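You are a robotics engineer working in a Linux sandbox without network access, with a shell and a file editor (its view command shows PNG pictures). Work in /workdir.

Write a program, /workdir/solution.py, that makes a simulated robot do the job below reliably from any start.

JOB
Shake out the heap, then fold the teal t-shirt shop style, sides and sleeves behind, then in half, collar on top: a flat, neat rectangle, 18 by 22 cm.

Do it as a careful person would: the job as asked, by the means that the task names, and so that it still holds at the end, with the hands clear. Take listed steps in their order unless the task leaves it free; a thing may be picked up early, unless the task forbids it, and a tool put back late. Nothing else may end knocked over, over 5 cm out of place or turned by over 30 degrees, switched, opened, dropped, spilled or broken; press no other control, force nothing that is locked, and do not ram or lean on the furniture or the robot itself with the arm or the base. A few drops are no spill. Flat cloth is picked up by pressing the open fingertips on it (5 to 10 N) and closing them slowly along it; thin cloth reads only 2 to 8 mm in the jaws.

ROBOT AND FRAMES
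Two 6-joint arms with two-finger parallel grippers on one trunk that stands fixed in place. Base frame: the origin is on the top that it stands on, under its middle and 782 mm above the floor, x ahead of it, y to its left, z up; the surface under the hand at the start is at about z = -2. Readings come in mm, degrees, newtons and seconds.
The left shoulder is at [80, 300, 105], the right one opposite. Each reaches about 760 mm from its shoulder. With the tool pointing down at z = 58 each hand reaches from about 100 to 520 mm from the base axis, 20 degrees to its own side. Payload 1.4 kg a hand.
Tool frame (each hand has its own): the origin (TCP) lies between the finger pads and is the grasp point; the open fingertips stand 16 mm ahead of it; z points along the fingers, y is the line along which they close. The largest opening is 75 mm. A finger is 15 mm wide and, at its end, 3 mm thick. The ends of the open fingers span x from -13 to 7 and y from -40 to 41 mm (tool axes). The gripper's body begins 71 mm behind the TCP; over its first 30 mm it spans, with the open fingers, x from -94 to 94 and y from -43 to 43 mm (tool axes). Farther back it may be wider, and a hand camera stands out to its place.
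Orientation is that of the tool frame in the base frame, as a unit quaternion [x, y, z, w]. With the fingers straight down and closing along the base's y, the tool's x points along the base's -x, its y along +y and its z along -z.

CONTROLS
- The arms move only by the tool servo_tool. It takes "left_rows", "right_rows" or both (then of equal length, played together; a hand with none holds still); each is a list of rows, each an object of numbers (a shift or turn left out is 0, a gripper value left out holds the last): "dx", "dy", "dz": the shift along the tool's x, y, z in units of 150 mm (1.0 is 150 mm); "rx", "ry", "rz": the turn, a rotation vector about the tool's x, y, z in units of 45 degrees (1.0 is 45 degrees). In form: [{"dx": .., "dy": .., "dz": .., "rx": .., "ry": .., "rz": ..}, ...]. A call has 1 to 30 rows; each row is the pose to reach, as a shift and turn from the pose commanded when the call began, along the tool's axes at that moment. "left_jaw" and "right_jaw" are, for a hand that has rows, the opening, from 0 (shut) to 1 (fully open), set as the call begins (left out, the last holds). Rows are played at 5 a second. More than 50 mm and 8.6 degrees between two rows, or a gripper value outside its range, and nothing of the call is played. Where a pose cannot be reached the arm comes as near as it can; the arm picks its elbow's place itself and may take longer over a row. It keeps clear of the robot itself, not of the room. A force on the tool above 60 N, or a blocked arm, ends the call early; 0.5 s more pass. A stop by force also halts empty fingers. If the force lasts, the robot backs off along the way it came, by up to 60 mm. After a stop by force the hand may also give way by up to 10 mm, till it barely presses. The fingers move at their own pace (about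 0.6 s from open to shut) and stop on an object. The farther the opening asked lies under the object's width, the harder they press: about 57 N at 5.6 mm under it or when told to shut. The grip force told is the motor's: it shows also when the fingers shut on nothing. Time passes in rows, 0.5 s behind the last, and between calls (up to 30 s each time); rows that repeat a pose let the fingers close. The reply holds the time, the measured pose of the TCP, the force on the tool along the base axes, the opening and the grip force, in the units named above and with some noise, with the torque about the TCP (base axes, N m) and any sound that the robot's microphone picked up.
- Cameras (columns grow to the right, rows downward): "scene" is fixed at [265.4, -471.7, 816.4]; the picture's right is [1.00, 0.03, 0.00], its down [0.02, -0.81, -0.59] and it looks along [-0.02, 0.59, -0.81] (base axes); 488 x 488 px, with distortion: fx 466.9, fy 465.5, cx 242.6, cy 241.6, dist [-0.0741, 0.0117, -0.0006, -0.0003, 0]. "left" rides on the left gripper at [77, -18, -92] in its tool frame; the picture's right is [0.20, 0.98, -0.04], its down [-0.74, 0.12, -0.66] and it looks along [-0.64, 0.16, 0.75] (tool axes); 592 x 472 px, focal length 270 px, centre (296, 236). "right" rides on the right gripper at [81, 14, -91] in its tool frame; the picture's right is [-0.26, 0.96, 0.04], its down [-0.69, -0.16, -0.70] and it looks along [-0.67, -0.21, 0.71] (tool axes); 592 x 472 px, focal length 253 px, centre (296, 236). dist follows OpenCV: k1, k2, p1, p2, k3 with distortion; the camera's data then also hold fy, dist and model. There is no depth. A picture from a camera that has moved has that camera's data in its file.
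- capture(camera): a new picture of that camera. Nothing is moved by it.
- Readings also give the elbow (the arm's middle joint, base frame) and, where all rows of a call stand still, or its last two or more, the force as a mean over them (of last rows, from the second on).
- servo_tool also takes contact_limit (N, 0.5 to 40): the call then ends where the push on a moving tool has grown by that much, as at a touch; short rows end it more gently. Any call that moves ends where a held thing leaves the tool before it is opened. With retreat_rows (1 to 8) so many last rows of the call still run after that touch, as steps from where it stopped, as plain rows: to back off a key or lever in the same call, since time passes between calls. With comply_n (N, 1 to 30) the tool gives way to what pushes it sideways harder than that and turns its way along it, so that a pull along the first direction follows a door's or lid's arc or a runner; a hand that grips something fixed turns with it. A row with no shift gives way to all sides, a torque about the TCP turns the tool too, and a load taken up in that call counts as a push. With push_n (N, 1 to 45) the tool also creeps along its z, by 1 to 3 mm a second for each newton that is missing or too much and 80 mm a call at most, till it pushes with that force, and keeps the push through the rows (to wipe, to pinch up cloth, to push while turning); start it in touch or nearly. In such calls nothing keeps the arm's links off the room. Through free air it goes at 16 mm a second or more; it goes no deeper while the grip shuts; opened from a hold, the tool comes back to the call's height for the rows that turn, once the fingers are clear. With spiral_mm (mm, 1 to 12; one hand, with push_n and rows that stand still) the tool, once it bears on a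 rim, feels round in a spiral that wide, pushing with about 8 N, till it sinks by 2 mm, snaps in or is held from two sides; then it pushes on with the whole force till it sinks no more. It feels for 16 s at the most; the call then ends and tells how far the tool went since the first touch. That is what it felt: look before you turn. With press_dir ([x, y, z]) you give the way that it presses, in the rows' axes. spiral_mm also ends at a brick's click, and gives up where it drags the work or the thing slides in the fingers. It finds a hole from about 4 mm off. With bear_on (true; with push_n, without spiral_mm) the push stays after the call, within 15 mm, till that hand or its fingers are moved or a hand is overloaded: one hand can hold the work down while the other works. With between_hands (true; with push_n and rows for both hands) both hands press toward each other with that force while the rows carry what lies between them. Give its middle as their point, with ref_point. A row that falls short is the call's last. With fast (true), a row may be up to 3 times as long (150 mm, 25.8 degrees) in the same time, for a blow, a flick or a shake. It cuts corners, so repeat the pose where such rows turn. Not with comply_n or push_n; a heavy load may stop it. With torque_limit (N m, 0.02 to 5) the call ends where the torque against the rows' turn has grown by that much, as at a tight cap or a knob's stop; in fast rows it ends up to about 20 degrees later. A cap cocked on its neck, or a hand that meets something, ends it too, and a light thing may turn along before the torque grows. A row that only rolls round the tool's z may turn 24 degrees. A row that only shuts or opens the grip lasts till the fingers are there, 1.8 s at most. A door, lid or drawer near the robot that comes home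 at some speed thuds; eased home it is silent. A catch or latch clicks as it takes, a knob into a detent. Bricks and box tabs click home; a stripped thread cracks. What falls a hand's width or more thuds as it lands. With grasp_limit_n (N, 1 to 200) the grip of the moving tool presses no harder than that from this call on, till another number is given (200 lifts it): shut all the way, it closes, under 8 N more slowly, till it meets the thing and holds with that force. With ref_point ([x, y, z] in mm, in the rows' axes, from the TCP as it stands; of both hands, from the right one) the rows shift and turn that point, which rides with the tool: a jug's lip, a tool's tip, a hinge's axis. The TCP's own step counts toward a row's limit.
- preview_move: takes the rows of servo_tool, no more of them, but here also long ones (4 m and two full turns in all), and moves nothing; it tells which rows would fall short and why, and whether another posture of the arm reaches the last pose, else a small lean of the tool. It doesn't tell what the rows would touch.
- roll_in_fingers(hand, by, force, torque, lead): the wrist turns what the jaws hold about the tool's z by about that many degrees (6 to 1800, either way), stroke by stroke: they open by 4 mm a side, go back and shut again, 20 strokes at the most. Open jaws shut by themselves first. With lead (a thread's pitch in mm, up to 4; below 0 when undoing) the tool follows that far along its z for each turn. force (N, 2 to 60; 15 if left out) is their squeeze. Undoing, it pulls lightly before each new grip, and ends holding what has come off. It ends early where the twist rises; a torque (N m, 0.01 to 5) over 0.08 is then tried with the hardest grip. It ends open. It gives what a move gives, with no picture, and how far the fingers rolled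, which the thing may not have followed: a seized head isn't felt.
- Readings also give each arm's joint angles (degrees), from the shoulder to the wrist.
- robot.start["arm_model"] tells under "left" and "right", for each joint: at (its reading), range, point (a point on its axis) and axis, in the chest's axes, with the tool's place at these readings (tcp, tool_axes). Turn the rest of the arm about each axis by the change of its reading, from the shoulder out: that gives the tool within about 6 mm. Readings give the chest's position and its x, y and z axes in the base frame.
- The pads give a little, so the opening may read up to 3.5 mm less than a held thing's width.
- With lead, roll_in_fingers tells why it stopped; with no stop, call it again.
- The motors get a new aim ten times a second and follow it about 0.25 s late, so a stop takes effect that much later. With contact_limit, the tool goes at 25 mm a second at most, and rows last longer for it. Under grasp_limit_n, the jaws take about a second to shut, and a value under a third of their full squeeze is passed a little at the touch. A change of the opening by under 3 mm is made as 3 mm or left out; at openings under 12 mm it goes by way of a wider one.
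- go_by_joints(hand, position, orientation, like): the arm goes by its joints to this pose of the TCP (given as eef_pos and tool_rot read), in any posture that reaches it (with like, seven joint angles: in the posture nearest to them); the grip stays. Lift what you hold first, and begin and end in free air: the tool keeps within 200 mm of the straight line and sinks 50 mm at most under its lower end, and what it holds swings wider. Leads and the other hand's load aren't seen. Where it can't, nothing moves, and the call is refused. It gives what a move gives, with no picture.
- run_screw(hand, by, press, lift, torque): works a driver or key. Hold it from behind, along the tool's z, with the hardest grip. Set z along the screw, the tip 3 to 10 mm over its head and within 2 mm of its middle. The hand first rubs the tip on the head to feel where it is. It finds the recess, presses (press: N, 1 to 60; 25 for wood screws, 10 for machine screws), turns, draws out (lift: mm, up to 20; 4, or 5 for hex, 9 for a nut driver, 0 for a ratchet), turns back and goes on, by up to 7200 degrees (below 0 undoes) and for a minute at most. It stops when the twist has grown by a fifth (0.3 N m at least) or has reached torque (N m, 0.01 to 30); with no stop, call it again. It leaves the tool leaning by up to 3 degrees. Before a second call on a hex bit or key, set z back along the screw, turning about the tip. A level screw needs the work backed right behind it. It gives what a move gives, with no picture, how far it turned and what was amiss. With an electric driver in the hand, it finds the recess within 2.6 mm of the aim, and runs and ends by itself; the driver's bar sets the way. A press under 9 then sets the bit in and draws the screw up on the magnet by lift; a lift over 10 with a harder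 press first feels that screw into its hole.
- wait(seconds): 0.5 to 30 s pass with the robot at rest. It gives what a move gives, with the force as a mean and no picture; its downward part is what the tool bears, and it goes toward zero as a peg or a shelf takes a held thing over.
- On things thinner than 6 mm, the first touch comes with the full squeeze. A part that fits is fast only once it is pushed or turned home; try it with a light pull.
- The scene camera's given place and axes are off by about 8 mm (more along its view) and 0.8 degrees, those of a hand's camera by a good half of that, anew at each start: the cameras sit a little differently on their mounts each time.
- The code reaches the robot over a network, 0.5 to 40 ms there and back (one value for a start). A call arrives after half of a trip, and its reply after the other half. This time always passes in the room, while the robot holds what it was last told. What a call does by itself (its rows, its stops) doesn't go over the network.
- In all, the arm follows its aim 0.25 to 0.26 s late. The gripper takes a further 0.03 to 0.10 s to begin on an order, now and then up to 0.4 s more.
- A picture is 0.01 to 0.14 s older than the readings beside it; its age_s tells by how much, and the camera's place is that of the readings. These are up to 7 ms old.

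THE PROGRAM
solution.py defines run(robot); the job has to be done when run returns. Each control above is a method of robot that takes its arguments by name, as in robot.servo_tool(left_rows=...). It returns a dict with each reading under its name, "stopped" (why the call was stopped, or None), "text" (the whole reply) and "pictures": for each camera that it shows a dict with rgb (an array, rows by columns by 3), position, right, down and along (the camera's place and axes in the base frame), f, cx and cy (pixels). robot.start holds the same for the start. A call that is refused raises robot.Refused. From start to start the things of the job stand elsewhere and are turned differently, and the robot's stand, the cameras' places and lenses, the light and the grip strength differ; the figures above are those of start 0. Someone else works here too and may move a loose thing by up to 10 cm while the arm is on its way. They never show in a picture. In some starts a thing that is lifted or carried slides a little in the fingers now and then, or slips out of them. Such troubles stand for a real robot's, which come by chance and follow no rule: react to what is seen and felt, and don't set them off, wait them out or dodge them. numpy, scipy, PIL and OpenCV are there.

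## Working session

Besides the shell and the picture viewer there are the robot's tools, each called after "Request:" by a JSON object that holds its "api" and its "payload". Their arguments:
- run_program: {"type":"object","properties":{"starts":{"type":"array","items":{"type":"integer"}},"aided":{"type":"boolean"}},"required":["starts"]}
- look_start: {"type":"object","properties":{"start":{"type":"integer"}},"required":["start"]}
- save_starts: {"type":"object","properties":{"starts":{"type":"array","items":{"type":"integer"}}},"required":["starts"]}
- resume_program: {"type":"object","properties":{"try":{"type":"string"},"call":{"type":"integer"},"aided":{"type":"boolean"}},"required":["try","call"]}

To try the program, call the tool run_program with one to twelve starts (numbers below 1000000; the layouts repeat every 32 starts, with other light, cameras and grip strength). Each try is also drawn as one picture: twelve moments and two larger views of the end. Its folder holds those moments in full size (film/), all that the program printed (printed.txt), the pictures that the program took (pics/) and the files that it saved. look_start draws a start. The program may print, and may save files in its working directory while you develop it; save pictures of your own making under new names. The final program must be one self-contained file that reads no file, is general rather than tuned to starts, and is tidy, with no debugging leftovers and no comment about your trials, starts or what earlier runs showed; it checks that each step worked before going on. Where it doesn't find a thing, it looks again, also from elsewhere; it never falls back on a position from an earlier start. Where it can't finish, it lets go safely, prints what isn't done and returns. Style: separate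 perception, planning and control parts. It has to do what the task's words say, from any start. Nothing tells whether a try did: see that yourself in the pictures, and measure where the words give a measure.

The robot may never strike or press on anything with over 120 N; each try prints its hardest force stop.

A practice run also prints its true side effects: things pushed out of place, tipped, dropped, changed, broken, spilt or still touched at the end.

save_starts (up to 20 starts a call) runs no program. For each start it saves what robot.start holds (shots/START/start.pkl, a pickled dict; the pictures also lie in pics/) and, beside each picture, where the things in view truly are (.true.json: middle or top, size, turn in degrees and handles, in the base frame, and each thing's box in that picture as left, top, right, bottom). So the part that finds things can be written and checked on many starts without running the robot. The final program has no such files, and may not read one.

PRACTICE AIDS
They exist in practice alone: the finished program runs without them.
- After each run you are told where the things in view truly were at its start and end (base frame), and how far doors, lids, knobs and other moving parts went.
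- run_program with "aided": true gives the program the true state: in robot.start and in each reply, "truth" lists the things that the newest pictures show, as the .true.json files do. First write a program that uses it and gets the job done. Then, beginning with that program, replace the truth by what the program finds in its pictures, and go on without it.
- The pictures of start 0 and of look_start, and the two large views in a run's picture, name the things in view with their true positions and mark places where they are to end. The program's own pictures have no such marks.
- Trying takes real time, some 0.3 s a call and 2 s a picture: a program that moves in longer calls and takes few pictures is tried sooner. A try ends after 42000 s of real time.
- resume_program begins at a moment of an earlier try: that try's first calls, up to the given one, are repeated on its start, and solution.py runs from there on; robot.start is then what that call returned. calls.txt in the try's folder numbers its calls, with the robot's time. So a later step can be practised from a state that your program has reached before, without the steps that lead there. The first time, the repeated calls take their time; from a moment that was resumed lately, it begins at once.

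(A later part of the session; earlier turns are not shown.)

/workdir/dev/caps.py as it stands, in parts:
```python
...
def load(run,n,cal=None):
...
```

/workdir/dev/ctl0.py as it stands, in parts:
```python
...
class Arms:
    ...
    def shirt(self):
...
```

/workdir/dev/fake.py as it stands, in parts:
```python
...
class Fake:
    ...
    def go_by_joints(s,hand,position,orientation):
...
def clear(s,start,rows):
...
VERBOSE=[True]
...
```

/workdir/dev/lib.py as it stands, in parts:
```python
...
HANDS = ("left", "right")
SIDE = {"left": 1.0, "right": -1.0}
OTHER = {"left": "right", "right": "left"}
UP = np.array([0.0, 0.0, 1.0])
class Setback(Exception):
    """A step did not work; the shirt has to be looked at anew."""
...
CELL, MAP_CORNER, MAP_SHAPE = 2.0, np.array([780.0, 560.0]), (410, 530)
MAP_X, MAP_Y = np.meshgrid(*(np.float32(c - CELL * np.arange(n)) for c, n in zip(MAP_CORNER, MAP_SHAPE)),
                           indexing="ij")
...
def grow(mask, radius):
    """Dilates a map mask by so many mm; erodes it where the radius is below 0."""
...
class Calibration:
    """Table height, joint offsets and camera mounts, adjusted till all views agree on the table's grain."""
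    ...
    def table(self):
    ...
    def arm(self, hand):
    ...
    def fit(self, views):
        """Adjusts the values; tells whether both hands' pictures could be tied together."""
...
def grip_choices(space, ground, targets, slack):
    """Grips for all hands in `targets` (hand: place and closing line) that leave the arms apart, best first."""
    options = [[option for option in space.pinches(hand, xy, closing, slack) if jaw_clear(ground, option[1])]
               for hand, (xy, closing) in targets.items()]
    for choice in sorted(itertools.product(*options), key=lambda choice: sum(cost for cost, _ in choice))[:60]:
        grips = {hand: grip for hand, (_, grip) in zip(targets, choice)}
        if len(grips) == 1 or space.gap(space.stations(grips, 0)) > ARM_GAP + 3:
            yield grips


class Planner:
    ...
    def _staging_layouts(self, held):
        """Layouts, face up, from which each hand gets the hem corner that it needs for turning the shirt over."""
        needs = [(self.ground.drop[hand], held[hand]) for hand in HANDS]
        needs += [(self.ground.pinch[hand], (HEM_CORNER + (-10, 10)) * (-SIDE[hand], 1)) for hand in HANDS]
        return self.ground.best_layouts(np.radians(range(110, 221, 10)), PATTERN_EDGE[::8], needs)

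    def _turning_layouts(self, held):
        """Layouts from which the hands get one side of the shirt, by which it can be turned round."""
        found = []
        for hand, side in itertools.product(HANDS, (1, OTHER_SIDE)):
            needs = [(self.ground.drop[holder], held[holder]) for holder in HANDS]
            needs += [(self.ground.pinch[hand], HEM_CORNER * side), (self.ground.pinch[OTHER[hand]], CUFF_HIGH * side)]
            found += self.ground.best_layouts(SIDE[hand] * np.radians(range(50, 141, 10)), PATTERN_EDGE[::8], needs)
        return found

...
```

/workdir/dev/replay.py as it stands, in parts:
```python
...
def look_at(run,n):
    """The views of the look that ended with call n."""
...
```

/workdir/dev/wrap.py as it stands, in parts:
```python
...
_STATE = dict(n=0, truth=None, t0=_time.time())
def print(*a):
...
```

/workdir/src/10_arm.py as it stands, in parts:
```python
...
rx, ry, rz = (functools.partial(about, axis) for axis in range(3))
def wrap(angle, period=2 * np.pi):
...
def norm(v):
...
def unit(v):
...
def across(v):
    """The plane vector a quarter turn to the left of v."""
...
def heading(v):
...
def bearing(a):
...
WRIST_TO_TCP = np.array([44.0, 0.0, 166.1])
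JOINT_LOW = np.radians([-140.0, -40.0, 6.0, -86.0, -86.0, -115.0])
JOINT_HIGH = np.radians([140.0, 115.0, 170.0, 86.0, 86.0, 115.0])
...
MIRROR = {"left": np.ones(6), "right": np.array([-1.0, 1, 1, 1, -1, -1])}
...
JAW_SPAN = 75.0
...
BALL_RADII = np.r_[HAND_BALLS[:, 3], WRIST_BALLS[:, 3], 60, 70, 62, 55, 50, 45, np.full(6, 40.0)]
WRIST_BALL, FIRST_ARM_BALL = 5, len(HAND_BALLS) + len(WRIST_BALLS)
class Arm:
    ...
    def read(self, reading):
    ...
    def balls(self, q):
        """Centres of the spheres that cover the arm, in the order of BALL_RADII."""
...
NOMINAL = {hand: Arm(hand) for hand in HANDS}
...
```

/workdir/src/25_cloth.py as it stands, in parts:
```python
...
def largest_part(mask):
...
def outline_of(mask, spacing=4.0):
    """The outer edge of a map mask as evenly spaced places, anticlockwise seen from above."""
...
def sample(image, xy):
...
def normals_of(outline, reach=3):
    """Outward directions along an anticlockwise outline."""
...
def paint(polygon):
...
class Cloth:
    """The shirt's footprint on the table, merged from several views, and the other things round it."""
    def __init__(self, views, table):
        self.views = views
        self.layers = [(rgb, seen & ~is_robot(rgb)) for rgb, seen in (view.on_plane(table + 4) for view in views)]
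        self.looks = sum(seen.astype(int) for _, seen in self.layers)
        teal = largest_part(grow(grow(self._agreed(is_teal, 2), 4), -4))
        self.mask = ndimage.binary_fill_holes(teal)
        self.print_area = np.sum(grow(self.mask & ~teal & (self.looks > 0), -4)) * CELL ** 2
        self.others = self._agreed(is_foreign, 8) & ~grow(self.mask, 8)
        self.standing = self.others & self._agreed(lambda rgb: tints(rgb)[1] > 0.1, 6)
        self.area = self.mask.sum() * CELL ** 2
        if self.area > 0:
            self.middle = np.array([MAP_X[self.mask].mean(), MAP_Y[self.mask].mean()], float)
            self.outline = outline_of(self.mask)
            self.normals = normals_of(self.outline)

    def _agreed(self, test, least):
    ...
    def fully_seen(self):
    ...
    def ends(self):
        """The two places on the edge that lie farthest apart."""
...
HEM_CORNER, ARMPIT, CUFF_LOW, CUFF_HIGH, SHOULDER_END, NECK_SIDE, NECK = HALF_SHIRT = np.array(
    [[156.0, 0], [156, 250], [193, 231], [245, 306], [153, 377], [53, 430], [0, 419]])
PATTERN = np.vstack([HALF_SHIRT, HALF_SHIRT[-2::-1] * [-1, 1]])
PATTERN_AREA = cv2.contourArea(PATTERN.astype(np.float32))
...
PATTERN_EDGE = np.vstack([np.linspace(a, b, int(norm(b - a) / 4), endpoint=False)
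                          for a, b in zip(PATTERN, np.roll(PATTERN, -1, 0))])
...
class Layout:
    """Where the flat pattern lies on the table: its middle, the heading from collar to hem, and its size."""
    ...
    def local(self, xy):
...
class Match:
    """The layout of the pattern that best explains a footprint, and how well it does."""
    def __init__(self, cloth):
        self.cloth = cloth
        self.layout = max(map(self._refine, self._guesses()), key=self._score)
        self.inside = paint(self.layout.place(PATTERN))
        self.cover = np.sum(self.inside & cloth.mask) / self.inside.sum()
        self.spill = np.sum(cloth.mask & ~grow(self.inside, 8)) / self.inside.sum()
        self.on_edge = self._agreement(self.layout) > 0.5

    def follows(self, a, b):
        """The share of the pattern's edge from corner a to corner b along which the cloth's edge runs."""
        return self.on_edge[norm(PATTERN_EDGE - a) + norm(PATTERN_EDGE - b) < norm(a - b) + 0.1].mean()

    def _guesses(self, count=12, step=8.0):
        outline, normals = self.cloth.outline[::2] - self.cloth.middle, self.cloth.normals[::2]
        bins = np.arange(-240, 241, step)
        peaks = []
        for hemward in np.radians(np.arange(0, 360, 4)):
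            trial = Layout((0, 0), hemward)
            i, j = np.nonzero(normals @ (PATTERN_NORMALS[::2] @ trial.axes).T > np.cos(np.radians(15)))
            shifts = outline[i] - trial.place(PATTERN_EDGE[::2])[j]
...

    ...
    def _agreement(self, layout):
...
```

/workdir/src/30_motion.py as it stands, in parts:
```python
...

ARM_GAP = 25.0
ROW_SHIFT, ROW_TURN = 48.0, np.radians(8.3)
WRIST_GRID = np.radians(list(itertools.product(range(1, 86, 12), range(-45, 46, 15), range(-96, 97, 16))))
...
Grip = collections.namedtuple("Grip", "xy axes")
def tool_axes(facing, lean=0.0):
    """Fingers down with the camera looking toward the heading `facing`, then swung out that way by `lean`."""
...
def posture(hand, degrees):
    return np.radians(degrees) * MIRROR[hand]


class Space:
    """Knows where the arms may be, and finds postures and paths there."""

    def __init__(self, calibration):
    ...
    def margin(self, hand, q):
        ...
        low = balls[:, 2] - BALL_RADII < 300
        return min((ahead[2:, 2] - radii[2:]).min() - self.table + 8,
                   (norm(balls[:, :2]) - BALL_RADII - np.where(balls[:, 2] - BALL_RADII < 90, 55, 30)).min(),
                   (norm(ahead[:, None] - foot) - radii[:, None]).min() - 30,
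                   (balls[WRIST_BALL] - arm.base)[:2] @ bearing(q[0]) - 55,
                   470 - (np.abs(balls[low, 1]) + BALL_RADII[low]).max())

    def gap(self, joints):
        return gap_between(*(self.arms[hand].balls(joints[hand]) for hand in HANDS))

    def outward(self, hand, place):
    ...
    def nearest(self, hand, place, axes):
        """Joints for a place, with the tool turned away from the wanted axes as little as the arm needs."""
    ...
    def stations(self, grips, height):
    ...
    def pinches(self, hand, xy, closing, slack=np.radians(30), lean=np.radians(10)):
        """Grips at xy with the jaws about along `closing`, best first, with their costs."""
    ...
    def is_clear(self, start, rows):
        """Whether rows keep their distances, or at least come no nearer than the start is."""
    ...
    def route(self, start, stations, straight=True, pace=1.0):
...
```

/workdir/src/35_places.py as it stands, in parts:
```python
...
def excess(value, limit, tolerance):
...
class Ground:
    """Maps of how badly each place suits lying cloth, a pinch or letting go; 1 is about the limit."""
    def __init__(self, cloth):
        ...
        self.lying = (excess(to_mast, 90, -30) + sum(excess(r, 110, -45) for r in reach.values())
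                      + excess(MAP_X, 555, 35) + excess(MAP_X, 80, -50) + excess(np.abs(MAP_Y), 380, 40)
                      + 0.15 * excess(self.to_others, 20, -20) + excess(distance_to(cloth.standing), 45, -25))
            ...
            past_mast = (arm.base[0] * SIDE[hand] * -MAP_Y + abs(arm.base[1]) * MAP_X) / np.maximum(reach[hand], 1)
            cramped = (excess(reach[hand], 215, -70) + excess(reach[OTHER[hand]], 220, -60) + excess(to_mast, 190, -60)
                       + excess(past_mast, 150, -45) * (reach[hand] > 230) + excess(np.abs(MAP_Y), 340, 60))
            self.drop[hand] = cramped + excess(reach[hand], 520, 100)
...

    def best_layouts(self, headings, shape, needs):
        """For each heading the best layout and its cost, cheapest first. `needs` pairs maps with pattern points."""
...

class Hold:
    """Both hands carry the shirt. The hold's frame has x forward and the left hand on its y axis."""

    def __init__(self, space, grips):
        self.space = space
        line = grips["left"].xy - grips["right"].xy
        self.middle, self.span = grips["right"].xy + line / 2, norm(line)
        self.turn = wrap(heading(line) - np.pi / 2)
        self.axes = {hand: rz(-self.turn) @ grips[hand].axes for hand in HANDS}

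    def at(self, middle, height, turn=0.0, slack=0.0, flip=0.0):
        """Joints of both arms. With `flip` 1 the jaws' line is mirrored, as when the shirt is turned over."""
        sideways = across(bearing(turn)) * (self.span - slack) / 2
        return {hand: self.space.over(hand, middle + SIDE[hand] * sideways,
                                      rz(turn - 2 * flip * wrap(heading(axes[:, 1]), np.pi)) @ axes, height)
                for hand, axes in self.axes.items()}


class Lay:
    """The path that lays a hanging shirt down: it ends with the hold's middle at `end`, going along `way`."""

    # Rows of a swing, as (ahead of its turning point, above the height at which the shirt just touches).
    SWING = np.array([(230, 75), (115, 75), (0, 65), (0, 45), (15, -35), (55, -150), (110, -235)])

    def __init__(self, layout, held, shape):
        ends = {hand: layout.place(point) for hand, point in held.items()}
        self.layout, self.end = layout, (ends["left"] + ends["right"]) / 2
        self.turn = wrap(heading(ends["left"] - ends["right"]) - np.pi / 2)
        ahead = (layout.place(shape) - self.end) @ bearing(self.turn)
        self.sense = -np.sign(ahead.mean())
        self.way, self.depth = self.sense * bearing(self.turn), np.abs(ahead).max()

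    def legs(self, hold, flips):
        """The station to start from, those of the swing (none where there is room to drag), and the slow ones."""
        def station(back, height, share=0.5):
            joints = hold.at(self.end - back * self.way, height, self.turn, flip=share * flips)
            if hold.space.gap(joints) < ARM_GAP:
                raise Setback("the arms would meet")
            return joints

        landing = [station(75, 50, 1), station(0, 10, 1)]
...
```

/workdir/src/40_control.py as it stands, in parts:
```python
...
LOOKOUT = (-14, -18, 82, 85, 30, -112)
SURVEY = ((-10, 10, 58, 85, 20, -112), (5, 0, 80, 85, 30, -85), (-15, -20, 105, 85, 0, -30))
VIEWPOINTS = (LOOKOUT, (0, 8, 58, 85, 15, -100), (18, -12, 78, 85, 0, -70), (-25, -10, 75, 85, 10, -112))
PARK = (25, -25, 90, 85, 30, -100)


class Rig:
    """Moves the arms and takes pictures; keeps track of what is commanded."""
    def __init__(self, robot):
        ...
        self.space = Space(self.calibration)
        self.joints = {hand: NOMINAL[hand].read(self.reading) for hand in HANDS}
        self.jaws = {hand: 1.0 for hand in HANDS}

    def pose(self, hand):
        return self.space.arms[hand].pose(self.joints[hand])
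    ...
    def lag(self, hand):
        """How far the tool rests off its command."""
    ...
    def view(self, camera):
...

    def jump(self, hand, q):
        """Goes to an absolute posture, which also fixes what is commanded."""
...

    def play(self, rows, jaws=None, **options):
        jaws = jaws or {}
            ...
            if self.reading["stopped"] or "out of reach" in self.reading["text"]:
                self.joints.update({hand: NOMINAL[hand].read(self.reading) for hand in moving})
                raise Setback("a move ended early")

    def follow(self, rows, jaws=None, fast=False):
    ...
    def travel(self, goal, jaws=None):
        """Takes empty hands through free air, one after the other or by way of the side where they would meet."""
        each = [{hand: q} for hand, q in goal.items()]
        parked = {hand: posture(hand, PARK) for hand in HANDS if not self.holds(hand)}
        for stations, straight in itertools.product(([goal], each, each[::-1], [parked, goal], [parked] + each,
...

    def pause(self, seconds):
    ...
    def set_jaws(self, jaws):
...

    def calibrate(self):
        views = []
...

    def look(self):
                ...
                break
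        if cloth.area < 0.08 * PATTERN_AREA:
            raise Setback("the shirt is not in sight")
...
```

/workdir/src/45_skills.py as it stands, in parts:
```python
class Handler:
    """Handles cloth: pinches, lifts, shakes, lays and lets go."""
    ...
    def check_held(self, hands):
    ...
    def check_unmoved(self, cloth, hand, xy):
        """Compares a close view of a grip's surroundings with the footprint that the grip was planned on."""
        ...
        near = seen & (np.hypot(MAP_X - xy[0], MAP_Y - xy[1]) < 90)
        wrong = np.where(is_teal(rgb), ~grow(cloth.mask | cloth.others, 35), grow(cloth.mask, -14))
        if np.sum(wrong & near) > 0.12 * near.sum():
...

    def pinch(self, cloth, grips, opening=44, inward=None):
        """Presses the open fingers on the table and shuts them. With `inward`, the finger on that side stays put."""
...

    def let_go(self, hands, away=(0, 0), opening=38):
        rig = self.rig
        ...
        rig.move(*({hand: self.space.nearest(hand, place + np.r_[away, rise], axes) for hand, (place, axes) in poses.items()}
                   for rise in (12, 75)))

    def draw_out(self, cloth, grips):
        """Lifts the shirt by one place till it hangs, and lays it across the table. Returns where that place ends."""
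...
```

View /workdir/view/m.jpg

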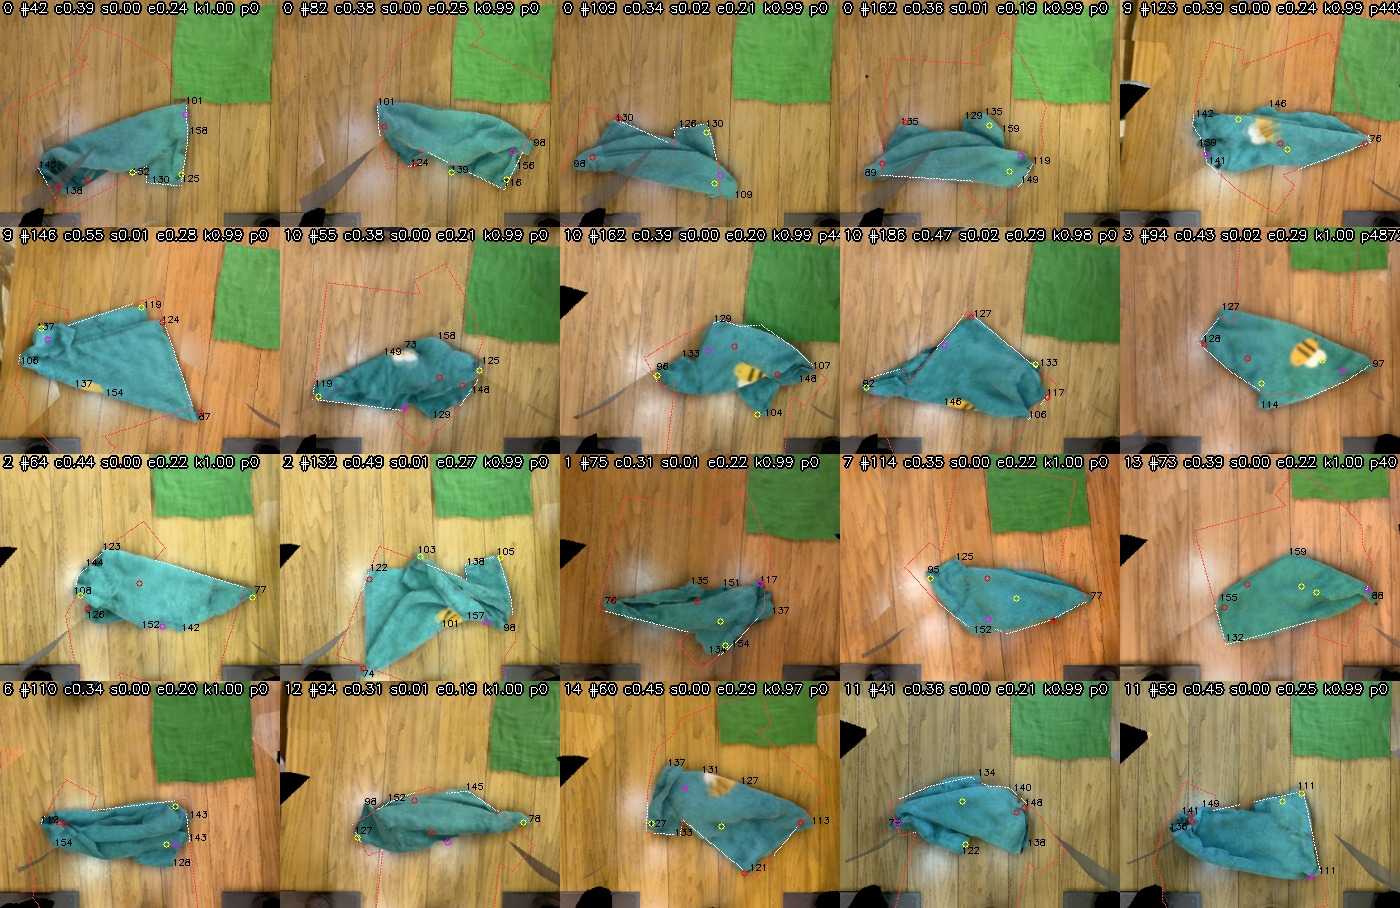

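```bash
cd /workdir && cat > dev/ed.py <<'E'
def sub(path,*pairs):
    path='/workdir/'+path; s=open(path).read()
    for a,b in zip(pairs[::2],pairs[1::2]):
        if isinstance(a,tuple):
            i=s.index(a[0]); j=s.index(a[1],i+1) if a[1] else len(s); s=s[:i]+b+s[j:]
        else:
            assert s.count(a)==1,(s.count(a),a); s=s.replace(a,b)
    open(path,'w').write(s)
E
cat > src/38_choice.py <<'E'
# ======================================================================================================
# Planning: where to take the shirt in order to spread it
# ======================================================================================================

OTHER_SIDE = np.array([-1.0, 1.0])
SHAKE_SPOT = np.array([310.0, 20.0])
MOST_TURN = np.radians(112)
CUFF = (CUFF_LOW + CUFF_HIGH) / 2
COLLAR_GRIP = np.array([68.0, 408.0])
SHOULDER_GRIP = NECK_SIDE + 0.7 * (SHOULDER_END - NECK_SIDE)
SHOULDER_CLOSING = [0.0]
Move = collections.namedtuple("Move", "name grips lays")


def jaw_clear(ground, grip, opening=50):
    fingers = grip.xy + np.outer([-1, 0, 1], grip.axes[:2, 1]) * opening / 2
    return sample(ground.to_others, fingers).min() > 16


def grip_choices(space, ground, targets, slack):
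    """Grips for all hands in `targets` (hand: place and closing line) that leave the arms apart, best first."""
    options = [[option for option in space.pinches(hand, xy, closing, slack) if jaw_clear(ground, option[1])]
               for hand, (xy, closing) in targets.items()]
    for choice in sorted(itertools.product(*options), key=lambda choice: sum(cost for cost, _ in choice))[:60]:
        grips = {hand: grip for hand, (_, grip) in zip(targets, choice)}
        with contextlib.suppress(Setback):
            if all(space.gap({**PARKED, **space.stations(grips, height)}) > ARM_GAP + 3 for height in (0, HOVER)):
                yield grips


class Planner:
    """Chooses the next way to take and lay the shirt, from what is seen of it and where it was held last."""

    def __init__(self, space, cloth, last_move=None, last_held=()):
        self.space, self.cloth, self.last_move, self.last_held = space, cloth, last_move, last_held
        self.ground, self.match = Ground(cloth), Match(cloth)

    def moves(self):
        """All feasible moves, the most promising first."""
        yield from self._pattern_moves()
        by_ends = self._by_tips("ends", self.cloth.ends(), 270)
        if self.last_move == "end" and self.cloth.area < 0.42 * PATTERN_AREA:
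            yield from by_ends
        if len(self.last_held) == 2 or self.cloth.area > 0.42 * PATTERN_AREA:
            for tips in self._neighbouring_corners():
                yield from self._by_tips("corners", tips, 410)
        if self.last_move == "end":
            yield from by_ends
        yield from self._draws()

    def _tip_target(self, tip):
        inward = self.cloth.inward(tip)
        return tip + 14 * inward, across(inward)

    def _novelty(self, xy):
        """How far places lie from the line along which the shirt was held last."""
        if not self.last_held:
            return np.full(np.shape(xy)[:-1], 100.0)
        return cKDTree(np.linspace(self.last_held[0], self.last_held[-1], 40)).query(xy)[0]

    def _draws(self):
        """One-handed lifts by the place that hung lowest, or else by one that is easy to get at."""
        outline = self.cloth.outline
        merit = self._novelty(outline) if self.last_held else -0.3 * norm(outline - SHAKE_SPOT)
        costs = {hand: 20 * sample(self.ground.pinch[hand], outline) - merit for hand in HANDS}
        offered = []
        for _, k, hand in sorted((costs[hand][k], k, hand) for hand in HANDS for k in range(len(outline)))[:300]:
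            if all(norm(outline[k] - xy) > 40 for xy in offered):
                targets = {hand: self._tip_target(outline[k])}
                for grips in itertools.islice(grip_choices(self.space, self.ground, targets, np.pi / 2), 1):
                    offered.append(outline[k])
                    yield Move("end" if self.last_held else "heap", grips, [])

    def _neighbouring_corners(self):
        """Pairs of sharp corners, not both held before, with about a hem's length of straight edge between them."""
        pairs, edge = [], cKDTree(self.cloth.outline)
        hull = cv2.convexHull(self.cloth.outline.astype(np.float32))
        corners = [(tip, angle) for tip, angle in self.cloth.corners() if cv2.pointPolygonTest(hull, tuple(tip), True) < 8]
        for (a, angle_a), (b, angle_b) in itertools.combinations(corners, 2):
            novelty = self._novelty(np.array([a, b])).max()
            if 170 < norm(a - b) < 400 and novelty > 45:
                bulge = edge.query(np.linspace(a, b, 20))[0].mean()
                pairs.append((angle_a + angle_b + bulge / 15 + abs(norm(a - b) - 300) / 120 - novelty / 150, (a, b)))
        return [tips for _, tips in sorted(pairs, key=lambda pair: pair[0])[:4]]

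    def _by_tips(self, name, tips, depth):
        half = norm(tips[0] - tips[1]) / 2 + 20
        shape = np.array([(-half, 0), (half, 0), (100, depth), (-100, depth)])
        held = dict(zip(HANDS, shape))
        needs = [(self.ground.pinch[hand], held[hand]) for hand in HANDS]
        needs += [(self.ground.pinch[None], point) for point in shape[2:] if depth < 300]
        layouts = self.ground.best_layouts(np.radians(range(160, 221, 10)), shape, needs)
        lays = [(cost, Lay(target, held, shape)) for cost, target in layouts]
        yield from self._feasible(name, [(dict(zip(hands, map(self._tip_target, tips))), lays) for hands in (HANDS, HANDS[::-1])])

    def _pattern_moves(self):
        """Holds by hem, shoulders or a side, where the shirt's shape shows them."""
        match, options = self.match, []
        if not (match.is_open or match.hem_shows()):
            return
        for name, points, penalty in (("hem", (HEM_CORNER, HEM_CORNER * OTHER_SIDE), 0),
                                      ("shoulders", (SHOULDER_GRIP, SHOULDER_GRIP * OTHER_SIDE), 0),
                                      ("side", (HEM_CORNER, CUFF_HIGH), 50),
                                      ("side", (HEM_CORNER * OTHER_SIDE, CUFF_HIGH * OTHER_SIDE), 50))[:4 if match.is_open else 1]:
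            tips = [match.edge_at(point, name != "shoulders") for point in points]
            miss = norm(match.layout.place(points) - tips).max()
            if miss > 110:
                continue
            targets = [self._tip_target(tip) for tip in tips]
            if name == "shoulders":
                targets = [(xy, bearing(heading(closing) + SHOULDER_CLOSING[0])) for xy, closing in targets]
            aims = [(False, self._final_layouts, 0)] if match.is_open and (name == "hem" or name == "shoulders" and miss < 22) else []
            for face_up, layouts, detour in aims + [(True, self._staging_layouts, 25), (None, self._turning_layouts, 110)]:
                cost = miss + penalty + detour + 60 * (name == self.last_move)
                options.append((cost, self._by_pattern(name, points, targets, face_up, layouts)))
        for _, moves in sorted(options, key=lambda option: option[0]):
            yield from moves

    def _final_layouts(self, held):
        """Layouts, face down, in which the shirt can be folded."""
        ground, needs = self.ground, []
        for hand in HANDS:
            side = np.array([SIDE[hand], 1])
            needs += [(ground.drop[hand], held[hand]), (ground.pinch[hand], CUFF * side),
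                      (ground.pinch[hand], COLLAR_GRIP * side), (ground.drop[hand], (COLLAR_GRIP[0], 15) * side)]
        return ground.best_layouts(np.radians([-10, 0, 10]), PATTERN_EDGE[::8], needs)

    def _staging_layouts(self, held):
        """Layouts, face up, from which each hand gets the hem corner that it needs for turning the shirt over."""
        needs = [(self.ground.drop[hand], held[hand]) for hand in HANDS]
        needs += [(self.ground.pinch[hand], (HEM_CORNER + (-10, 10)) * (-SIDE[hand], 1)) for hand in HANDS]
        return self.ground.best_layouts(np.radians(range(110, 221, 10)), PATTERN_EDGE[::8], needs)

    def _turning_layouts(self, held):
        """Layouts from which the hands get one side of the shirt, by which it can be turned round."""
        found = []
        for hand, side in itertools.product(HANDS, (1, OTHER_SIDE)):
            needs = [(self.ground.drop[holder], held[holder]) for holder in HANDS]
            needs += [(self.ground.pinch[hand], HEM_CORNER * side), (self.ground.pinch[OTHER[hand]], CUFF_HIGH * side)]
            found += self.ground.best_layouts(SIDE[hand] * np.radians(range(50, 141, 10)), PATTERN_EDGE[::8], needs)
        return found

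    def _by_pattern(self, name, points, targets, face_up, layouts):
        known = None not in (face_up, self.match.face_up)
        mirrors = [1 if face_up == self.match.face_up else OTHER_SIDE] if known else [1, OTHER_SIDE]
        options = []
        for hands in (HANDS, HANDS[::-1]):
            holds = [{hand: point * mirror for hand, point in zip(hands, points)} for mirror in mirrors]
            options.append((dict(zip(hands, targets)),
                            [(cost, Lay(target, held, PATTERN)) for held in holds for cost, target in layouts(held)]))
        yield from self._feasible(name, options)

    def _feasible(self, name, options):
        """The first move that can be made, from options of pinch targets with the lays that may follow them."""
        def turn(option):
            return abs(wrap(heading(option[0]["left"][0] - option[0]["right"][0]) - np.pi / 2))

        for targets, lays in sorted((option for option in options if turn(option) < MOST_TURN), key=turn):
            lays = [lay for cost, lay in sorted(lays, key=lambda item: item[0] + 0.3 * item[1].turn ** 2)
                    if cost < 3 and abs(lay.turn) < MOST_TURN][:6]
            for grips in itertools.islice(grip_choices(self.space, self.ground, targets, np.pi / 2), 2 if lays else 0):
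                hold = Hold(self.space, grips, self.cloth.middle)
                for k, lay in enumerate(lays):
                    if hold.can_lift(lay) and hold.way_down(lay):
                        yield Move(name, grips, lays[k:])
                        return


# ======================================================================================================
# Planning: folds
# ======================================================================================================

FOLDED_WIDTH, FOLDED_LENGTH = 180.0, 220.0


class Fold:
    """Carries pinched cloth in a low arc over a line, given by a place on it and the direction `over` it."""

    def __init__(self, space, grips, place, over, arch, landing):
        self.space, self.grips, self.place, self.over = space, grips, place, over
        self.arch, self.landing = arch, landing

    def at(self, share, shift=(0, 0), rise=0.0):
        joints = {}
        for hand, (xy, axes) in self.grips.items():
            radius, angle = (self.place - xy) @ self.over, share * np.pi
            mirrored = rz(-2 * share * wrap(heading(axes[:, 1]) - heading(self.over), np.pi / 2)) @ axes
            joints[hand] = self.space.over(hand, xy + self.over * radius * (1 - np.cos(angle)) + shift, mirrored,
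                                           8 + (self.landing - 8) * share + self.arch * radius * np.sin(angle) + rise)
        return joints

    def arc(self):
        return [self.at(share) for share in np.linspace(0, 1, 15)[1:]]

    def is_feasible(self):
        with contextlib.suppress(Setback):
            start = {**PARKED, **self.at(0)}
            return self.space.is_clear(start, self.space.route(start, self.arc() + [self.at(1, 30 * self.over, 60)]))
        return False


E
cd dev && python3 - <<'E'
from ed import sub
sub('src/10_arm.py','[-140.0, -40.0, 6.0,','[-140.0, -40.0, 24.0,')
sub('src/25_cloth.py','''        teal = largest_part(grow(grow(self._agreed(is_teal, 2), 4), -4))
        self.mask = ndimage.binary_fill_holes(teal)
        self.print_area = np.sum(grow(self.mask & ~teal & (self.looks > 0), -4)) * CELL ** 2
''','''        self.teal = largest_part(grow(grow(self._agreed(is_teal, 2), 4), -4))
        self.mask = ndimage.binary_fill_holes(self.teal)
        self.print_area = np.sum(grow(self.mask & ~self.teal & (self.looks > 0), -4)) * CELL ** 2
''','''        self.on_edge = self._agreement(self.layout) > 0.5
''','''        self.on_edge = self._agreement(self.layout) > 0.5
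        self.is_open = self.cover > 0.62 and self.on_edge.mean() > 0.33
        self.face_up = bool(cloth.print_area > 400) if self.is_open else None
''','''    def _guesses(self''','''    def hem_shows(self):
        sides = [self.follows(HEM_CORNER * (side, 1), ARMPIT * (side, 1)) for side in (1, -1)]
        return self.cover > 0.42 and self.spill < 0.06 and self.follows(-HEM_CORNER, HEM_CORNER) > 0.6 and min(sides) > 0.3

    def edge_at(self, point, is_corner):
        """The place on the cloth's edge that stands for a point of the pattern."""
        xy = self.layout.place(point)
        beyond = xy + 40 * is_corner * unit(xy - self.layout.middle)
        return self.cloth.outline[norm(self.cloth.outline - beyond).argmin()]

    def _guesses(self''')
sub('src/30_motion.py','ARM_GAP = 25.0\n','ARM_GAP, HOVER = 25.0, 70.0\n',
'''    return np.radians(degrees) * MIRROR[hand]

''','''    return np.radians(degrees) * MIRROR[hand]


PARKED = {hand: posture(hand, (20, -25, 88, 85, 30, -100)) for hand in HANDS}

''',
('        return min((ahead[2:, 2]','    def gap'),'''        return min((ahead[2:, 2] - radii[2:]).min() - self.table + 8,
                   (norm(balls[:, :2]) - BALL_RADII - np.where(balls[:, 2] - BALL_RADII < 90, 66, 36)).min(),
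                   (norm(ahead[:, None] - foot) - radii[:, None]).min() - 44,
                   norm((balls[0] - arm.base)[:2]) - 150,
                   (balls[WRIST_BALL] - arm.base)[:2] @ bearing(q[0]) - 55,
                   385 - (np.abs(balls[low, 1]) + BALL_RADII[low]).max())

''')
sub('src/35_places.py',('class Hold:','class Lay:'),'''class Hold:
    """Both hands carry the shirt. The hold's frame has x forward and the left hand on its y axis."""

    def __init__(self, space, grips, cloth_middle):
        self.space, self.grips = space, grips
        line = grips["left"].xy - grips["right"].xy
        self.middle, self.span = grips["right"].xy + line / 2, norm(line)
        self.turn = wrap(heading(line) - np.pi / 2)
        self.axes = {hand: rz(-self.turn) @ grips[hand].axes for hand in HANDS}
        self.cloth_side = np.sign((cloth_middle - self.middle) @ bearing(self.turn))

    def at(self, middle, height, turn=0.0, slack=0.0, flip=0.0):
        """Joints of both arms. With `flip` 1 the jaws' line is mirrored, as when the shirt is turned over."""
        sideways = across(bearing(turn)) * (self.span - slack) / 2
        return {hand: self.space.over(hand, middle + SIDE[hand] * sideways,
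                                      rz(turn - 2 * flip * wrap(heading(axes[:, 1]), np.pi / 2)) @ axes, height)
                for hand, axes in self.axes.items()}

    def flips(self, lay):
        return float(self.cloth_side == lay.sense)

    def aloft(self, lay, ahead=0.0, slack=10.0):
        """Where the shirt hangs free to be shaken."""
        return self.at(SHAKE_SPOT + (ahead, 0), max(lay.depth + 80, 430), 0.0, slack, self.flips(lay) / 2)

    def lifting(self, lay):
        return [self.at(self.middle + share * (SHAKE_SPOT - self.middle), height, (1 - share) * self.turn, 10 * share,
                        share * self.flips(lay) / 2) for share, height in ((0.1, 70), (0.55, 270))] + [self.aloft(lay)]

    def can_lift(self, lay):
        with contextlib.suppress(Setback):
            start = self.space.stations(self.grips, 10)
            return self.space.is_clear(start, self.space.route(start, self.lifting(lay)))
        return False

    def way_down(self, lay):
        """Rows from aloft to the start of a lay, those of the lay, and whether it swings; None if there is no way."""
        with contextlib.suppress(Setback):
            space, start = self.space, self.aloft(lay)
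            first, swing, rest = lay.legs(self)
            lead, rows = space.route(start, [first]), space.route(first, swing, pace=3)
            rows += space.route(rows[-1] if rows else first, rest)
            if space.is_clear(start, lead + rows):
                return lead, rows, bool(swing)
        return None


''','def legs(self, hold, flips):','def legs(self, hold):','flip=share * flips)','flip=share * hold.flips(self))',
'excess(np.abs(MAP_Y), 380, 40)','excess(np.abs(MAP_Y), 350, 35)','excess(np.abs(MAP_Y), 340, 60)','excess(np.abs(MAP_Y), 260, 45)',
'excess(reach[hand], 215, -70)','excess(reach[hand], 225, -55)')
sub('src/40_control.py','PARK = (25, -25, 90, 85, 30, -100)\n','','(18, -12, 78, 85, 0, -70)','(8, -12, 72, 85, 0, -70)',
'''                self.joints.update({hand: NOMINAL[hand].read(self.reading) for hand in moving})
''','''                self.joints = {hand: NOMINAL[hand].read(self.reading) for hand in HANDS}
                self.is_adrift = True
''','''        self.jaws = {hand: 1.0 for hand in HANDS}
''','''        self.jaws = {hand: 1.0 for hand in HANDS}
        self.is_adrift = True
''','{hand: posture(hand, PARK) for hand in HANDS if not self.holds(hand)}','{hand: PARKED[hand] for hand in HANDS if not self.holds(hand)}',
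('    def jump(','    def play('),'''    def anchor(self):
        """Commands the present postures as absolute poses, since rows only count from what was commanded last."""
        for hand in HANDS if self.is_adrift else ():
            place, axes = NOMINAL[hand].pose(self.joints[hand])
            self.reading = self.robot.go_by_joints(hand=hand, position=place.tolist(),
                                                   orientation=Rotation.from_matrix(axes).as_quat().tolist())
        self.is_adrift = False

''',('    def calibrate(','        if cloth.area < 0.08'),'''    def views_from(self, degrees, shut=True):
        self.travel({hand: posture(hand, degrees) for hand in HANDS}, dict.fromkeys(HANDS, 0.0) if shut else None)
        return [self.view(hand) for hand in HANDS]

    def calibrate(self):
        self.anchor()
        views = [view for degrees in SURVEY + (LOOKOUT,) for view in self.views_from(degrees)] + [self.view("scene")]
        if not self.calibration.fit(views):
            raise Setback("the cameras could not be calibrated")
        self.space = Space(self.calibration)

    def look(self):
        """Looks at the table with both hands' cameras, from further places while the shirt's edge is partly hidden."""
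        self.anchor()
        views = []
        for degrees in VIEWPOINTS:
            views += self.views_from(degrees, shut=bool(views))
            cloth = Cloth(views, self.space.table)
            if len(views) > 2 and cloth.fully_seen():
                break
''','SURVEY = ((-10, 10, 58, 85, 20, -112), (5, 0, 80, 85, 30, -85), (-15, -20, 105, 85, 0, -30))','SURVEY = ((-15, -20, 105, 85, 0, -30), (5, 0, 80, 85, 30, -85), (-10, 10, 58, 85, 20, -112))')
sub('src/45_skills.py','grow(cloth.mask, -14))','grow(cloth.teal, -18))',
('    def pinch(','    def let_go('),'''    def pinch(self, cloth, grips, opening=44):
        """Presses the open fingers on the table and shuts them."""
        rig = self.rig
        depths = dict.fromkeys(grips, self.PRESS_DEPTH)

        def pressed():
            return {hand: self.space.over(hand, *grip, -depths[hand]) for hand, grip in grips.items()}

        above = self.space.stations(grips, HOVER if cloth.area > 0.3 * PATTERN_AREA else HOVER + 40)
        if self.space.gap({**rig.joints, **above}) < 3 * ARM_GAP:
            above = {**PARKED, **above}
        rig.travel(above, dict.fromkeys(grips, opening / JAW_SPAN))
        for hand, grip in grips.items():
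            self.check_unmoved(cloth, hand, grip.xy)
        rig.move(*(self.space.stations(grips, height) for height in (35, 20, 11, 3)), pressed())
        for _ in range(3):
            missing = {hand: self.PRESS_FORCE - rig.reading[hand + "_wrist_force"][2] for hand in grips}
            if max(missing.values()) < 0:
                break
            depths = {hand: depths[hand] + np.clip((missing[hand] + 3) / 2.5, 0, 5) for hand in grips}
            rig.move(pressed())
        rig.set_jaws(dict.fromkeys(grips, 0.0))
        rig.move(self.space.stations(grips, 0), self.space.stations(grips, 10))
        self.check_held(grips)

''',('    def draw_out(',None),'''    def carry_out(self, cloth, move):
        """Makes a move that spreads the shirt. Returns the places at which the hands let go."""
        self.pinch(cloth, move.grips)
        if len(move.grips) == 2:
            return self.spread(Hold(self.space, move.grips, cloth.middle), move.lays)
        self.rig.move(self.space.stations(move.grips, 60))
        return self.draw_out(*move.grips)

    def draw_out(self, hand):
        """Lifts the shirt by one place till it hangs, and lays it across the table."""
        rig = self.rig
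        rig.travel({OTHER[hand]: PARKED[OTHER[hand]]})
        way = [(np.array([280.0, SIDE[hand] * y]), height) for y, height in
               ((100, 330), (-110, 500), (-160, 410), (20, 190), (200, 50), (230, 25))]
        rig.move(*({hand: self.space.over(hand, xy, tool_axes(self.space.outward(hand, xy)), height)} for xy, height in way))
        self.check_held([hand])
        return self.let_go([hand], opening=50)

    def stretch(self, hold, lay):
        """Draws the hands apart till the cloth between them is straight."""
        def pull():
            return self.rig.lag("right")[1] - self.rig.lag("left")[1]

        while pull() < self.TAUT_LAG and hold.span < 540:
            hold.span += 15
            self.rig.move(hold.aloft(lay))
            self.check_held(HANDS)
        hold.span -= 14 + max(pull(), 0)

    def shake(self, hold, lay):
        fore, back, rest = (hold.aloft(lay, ahead) for ahead in (55, -55, 0))
        self.rig.move(*[fore, fore, back, back] * 3, rest, rest, rest, pace=3)
        self.check_held(HANDS)

    def spread(self, hold, lays):
        """Lifts the shirt with both hands, stretches and shakes it, and lays it down."""
        rig = self.rig
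        rig.move(*hold.lifting(lays[0]))
        self.check_held(HANDS)
        self.stretch(hold, lays[0])
        self.shake(hold, lays[0])
        for hold.span, lay in itertools.product(hold.span - np.array([0, 30, 70, 120]), lays):
            way = hold.way_down(lay)
            if way:
                lead, rows, swings = way
                rig.follow(self.space.route(rig.joints, [hold.aloft(lay)]) + lead)
                rig.pause(2.0 if swings else 1.0)
                rig.follow(rows, fast=swings)
                return self.let_go(HANDS, 12 * lay.way)
        raise Setback("there is no room to lay the shirt down")

    def fold(self, cloth, fold, opening):
        rig = self.rig
        self.pinch(cloth, fold.grips, opening)
        rig.move(*fold.arc())
        self.check_held(fold.grips)
        for camera in HANDS + ("scene",):
            rig.view(camera)
        rig.set_jaws(dict.fromkeys(fold.grips, 30 / JAW_SPAN))
        rig.move(*(fold.at(1, onward * fold.over, rise) for onward, rise in ((12, 4), (28, 14), (30, 60))))

    def recover(self):
        """Lowers whatever is held to the table, lets go and lifts both hands clear."""
        rig = self.rig
        holding = [hand for hand in HANDS if rig.holds(hand)]
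        with contextlib.suppress(Setback):
            if len(holding) == 1 and rig.place(*holding)[2] > 150:
                self.draw_out(*holding)
        for height in (50, 150):
            lifted = {hand: Grip(np.clip(rig.place(hand)[:2], (260, -120), (330, 120)), rig.pose(hand)[1])
                      for hand in HANDS if rig.holds(hand) and rig.place(hand)[2] > height + 60}
            with contextlib.suppress(Setback):
                if lifted:
                    rig.move({**PARKED, **self.space.stations(lifted, height)} if len(lifted) == len(holding)
                             else self.space.stations(lifted, height))
        rig.set_jaws(dict.fromkeys(HANDS, 0.6))
        for _, hand in itertools.product(range(3), HANDS):
            place, axes = rig.pose(hand)
            with contextlib.suppress(Setback):
                if place[2] < 100:
                    homeward = 15 * unit(np.r_[(280, 200 * SIDE[hand]) - place[:2], 0])
                    rig.play(self.space.route(rig.joints, [{hand: self.space.nearest(hand, place + 40 * UP + homeward, axes)}]))


''','''                   for rise in (12, 75)))
''','''                   for rise in (12, HOVER)))
        return [place[:2] for place, _ in poses.values()]
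''')
E
cat > exp6.py <<'E'
def side_fold(space, cloth, layout, hand, P):
    s = SIDE[hand]; ground = Ground(cloth)
    out = s * layout.axes[0]; hem = -layout.axes[1]
    if P['pick'] == 'low': tip = cloth.outline[norm(cloth.outline - layout.place((s * 215, 228))).argmin()]
    else: tip = cloth.outline[norm(cloth.outline - layout.place((s * 235, 258))).argmin()]
    over = unit(-out - np.tan(np.radians(P['bias'])) * hem)
    xy = tip + 12 * cloth.inward(tip)
    line = layout.place((s * (90 + P['short']) / layout.scale, layout.local(xy)[1]))
    for grips in itertools.islice(grip_choices(space, ground, {hand: (xy, over)}, np.pi / 2), 8):
        f = Fold(space, grips, line, over, 0.6, 16)
        if f.is_feasible(): return f
    raise Setback('no side fold')
def half_fold(space, cloth, layout, P):
    ground = Ground(cloth); loc = layout.local(cloth.outline); over = -layout.axes[1]
    mid = layout.local(cloth.middle)[0]
    hem = np.median(loc[(loc[:, 1] < 60) & (abs(loc[:, 0] - mid) < 60), 1]); top = loc[:, 1].max()
    line = layout.place((mid, (hem + top) / 2))
    edge = lambda u: cloth.outline[np.argmin(abs(loc[:, 0] - mid - u) + 1e3 * (loc[:, 1] < 300))]
    if P['hands'] == 2:
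        for lean, twist in itertools.product(np.radians([20, 25, 30, 35, 40]), np.radians([0, 15, 30])):
            grips = {h: Grip(edge(SIDE[h] * 66) + 14 * over, tool_axes(layout.hemward - SIDE[h] * (np.pi / 2 - twist), lean)) for h in HANDS}
            f = Fold(space, grips, line, over, 0.5, 24)
            try:
                if space.gap(f.at(0)) > ARM_GAP - 8 and f.is_feasible(): print('two', np.degrees([lean, twist])); return f
            except Setback: pass
    for hand in HANDS:
        for grips in itertools.islice(grip_choices(space, ground, {hand: (edge(0) + 12 * over, over)}, np.pi / 4), 8):
            f = Fold(space, grips, line, over, 0.5, 24)
            if f.is_feasible(): print('one', hand); return f
    raise Setback('no half fold')
def see(rig):
    cloth = rig.look(); M = Match(cloth)
    print('LOOK', _STATE['n'], 'area %.2f cover %.2f edge %.2f' % (cloth.area / PATTERN_AREA, M.cover, M.on_edge.mean()), 'up', M.face_up, 'hemward %.0f' % np.degrees(M.layout.hemward))
    return cloth, M
def setback(e): print('SETBACK', e, '/'.join(f.name for f in _tb.extract_tb(e.__traceback__)[1:]))
def run(robot):
    import os; st = int(os.getcwd().split('start')[-1].split('_')[0]) if 'start' in os.getcwd() else int(abs(robot.start['left_eef_pos'][0]) * 1000)
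    rng = np.random.default_rng(st)
    rig = Rig(robot); rig.calibrate(); H = Handler(rig); last, held, fails, finals = None, (), 0, []
    for step in range(12):
        try:
            cloth, M = see(rig)
            if M.face_up is False and abs(wrap(M.layout.hemward)) < .4:
                finals.append(last)
                if M.cover > (.9 if step < 8 else .84) and (len(finals) > 1 or step > 7): break
            if step == 11: return
            share = rng.choice([.45, .7, 1.0]); SHOULDER_GRIP[:] = NECK_SIDE + share * (SHOULDER_END - NECK_SIDE); SHOULDER_CLOSING[0] = rng.choice([0, np.pi / 2])
            move = next(itertools.islice(Planner(rig.space, cloth, last, held).moves(), max(fails - 1, 0), None))
            print('PLAN', move.name + ('(%.2f,%d)' % (share, SHOULDER_CLOSING[0] > 0) if move.name == 'shoulders' else '') + (':%.0f' % np.degrees(move.lays[0].layout.hemward) if move.lays else ''), {h: g.xy for h, g in move.grips.items()})
            held = H.carry_out(cloth, move); last = move.name; fails = 0
        except Setback as e:
            setback(e); H.recover(); fails += 1
    layout = M.layout
    try:
        for hand in HANDS:
            P = dict(pick=rng.choice(['low', 'mid']), bias=rng.choice([3, 7]), short=0); print('PLAN', 'fold(%s,%d)' % (P['pick'], P['bias']))
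            H.fold(cloth, side_fold(rig.space, cloth, layout, hand, P), 40); cloth, _ = see(rig)
        P = dict(hands=1 + st % 2); print('PLAN', 'half%d' % P['hands'])
        H.fold(cloth, half_fold(rig.space, cloth, layout, P), 40); see(rig)
    except Setback as e:
        setback(e); H.recover(); see(rig)
E
cat > sum.sh <<'E'
#!/bin/bash
cd /workdir/runs; for d in $(ls -d $1* | sort -V); do echo -n "${d#*start}:"; grep -E "^(LOOK|PLAN|SETBACK|Trace|NOTE)|  !" $d/log.txt | sed -e 's/  */ /g; s/; the commanded pose.*//; s/approached as far as the arm can//' | awk '/^LOOK/{printf " #%s[%s %s %s]", $2,substr($6,2),substr($10,1,1),$12; next} /^PLAN/{printf " %s", $2; next} {printf " |%s|", substr($0,1,110)}'; echo; done
E
chmod +x sum.sh
cat > t10.py <<'E'
"""Plans on synthetic flat shirts and on recorded states."""
from fake import *
import caps,time,fake,replay; fake.VERBOSE[0]=False
lay=pickle.load(open('/workdir/dev/layouts.pkl','rb'))
def synth(layout,up,s,shape=None):
    C=L.Cloth.__new__(L.Cloth); C.mask=C.teal=L.paint(layout.place(L.PATTERN if shape is None else shape)); C.area=C.mask.sum()*4; C.middle=np.array([L.MAP_X[C.mask].mean(),L.MAP_Y[C.mask].mean()],float)
    C.outline=L.outline_of(C.mask); C.normals=L.normals_of(C.outline); C.print_area=2000*up
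    C.others=L.paint(np.array(lay[s]['green napkin']['own_corners'])); C.standing=C.others&False; return C
S=L.Space(L.Calibration())
def chain(C,s,tag,last=None):
    o=tag
    for k in range(4):
        t=time.time(); P=L.Planner(S,C,last); p=next(P.moves(),None)
        if p is None or not p.lays: o+=' | %s'%(p and p.name); break
        l=p.lays[0]; h=L.Hold(S,p.grips,C.middle); last=p.name
        o+=' | %s t%d>%d%s %s %d (%.0fs)'%(p.name,np.degrees(h.turn),np.degrees(l.turn),'~' if h.way_down(l)[2] else '',l.layout.middle.astype(int),np.degrees(l.layout.hemward),time.time()-t)
        up=(C.print_area>400)!=bool(h.flips(l))
        if p.name in('corners','ends') or (not up and abs(l.layout.hemward)<.3): break
        C=synth(l.layout,up,s)
    print(o)
if __name__=='__main__':
  for s,n in ((1,131),(1,180),(11,92),(12,125),(12,149),(7,173),(13,128),(10,90),(6,136),(7,27),(2,27),(6,27)):
    chain(replay.look_at(f'/workdir/runs/016_start{s}',n)[0],s,'rec %d %d'%(s,n))
  for up,th in ((0,0),(1,0),(0,200),(0,160)): chain(synth(L.Layout((350,20),np.radians(th)),up,6),6,'up%d %3d'%(up,th),'hem')
  F=L.Layout((355,10),0); C=synth(F,0,6)
  for h in L.HANDS: f=L.side_fold(S,C,F,h,dict(pick='low',bias=5,short=0)); print(f.grips[h].xy,np.degrees(f.at(0)[h]).round(),np.degrees(f.at(1)[h]).round())
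  C=synth(F,0,6,[(90,0),(90,410),(53,430),(0,419),(-53,430),(-90,410),(-90,0)])
  for n in (1,2): f=L.half_fold(S,C,F,dict(hands=n)); print([(np.degrees(f.at(0)[h]).round(),np.degrees(f.at(1)[h]).round()) for h in f.grips])
E
cd .. && ./build.sh dev/exp6.py && cd dev && python3 t10.py
```

```text
rec 1 131 | shoulders t-64>-9~ [360 -20] 170 (3s) | corners t63>30 [360  60] 210 (2s)
rec 1 180 | shoulders t20>-9 [340 -20] -10 (0s)
rec 11 92 | shoulders t-36>-40 [350  90] 140 (4s) | shoulders t-40>-9 [340 -20] -10 (1s)
rec 12 125 | hem t-14>9~ [340  30] 10 (1s)
rec 12 149 | shoulders t20>70~ [340  90] 70 (4s) | side t-4>53~ [380 -20] 160 (1s) | hem t-20>0~ [350  10] 0 (1s)
rec 7 173 | side t-6>-66~ [350 130] 220 (1s) | heap
rec 13 128 | corners t-76>-20 [370   0] 160 (3s)
rec 10 90 | shoulders t-9>-70~ [280   0] 110 (2s) | side t36>63~ [370   0] 170 (1s) | heap
rec 6 136 | side t17>76~ [ 350 -100] 150 (1s) | side t43>53~ [370 -20] 160 (2s) | side t54>53~ [370 -20] 160 (2s) | side t54>53~ [370 -20] 160 (2s)
rec 7 27 | heap
rec 2 27 | heap
rec 6 27 | heap
up0   0 | corners t32>20 [360  50] 200 (2s)
up1   0 | corners t32>20 [360  50] 200 (2s)
up0 200 | heap
up0 160 | corners t54>30 [360  60] 210 (4s)
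[319.1 202.3] [-20.   5. 123.  43.  -3. -15.] [-50.  27.  92.  54.  -7. -45.]
[ 320.4 -183.6] [ 24.   7. 121.  43.   3.  18.] [52. 31. 86. 56.  7. 47.]
one left
[(array([-71.,  11., 115.,  44.,   3.,  18.]), array([-32.,  62.,  31.,  67.,   6.,  61.]))]
two [40.  0.]
[(array([-61., -14., 142.,  31.,  12.,  26.]), array([-16.,  57.,  44.,  67.,  38.,  70.])), (array([ 63., -14., 143.,  25., -12., -22.]), array([ 18.,  58.,  41.,  66., -38., -67.]))]
```

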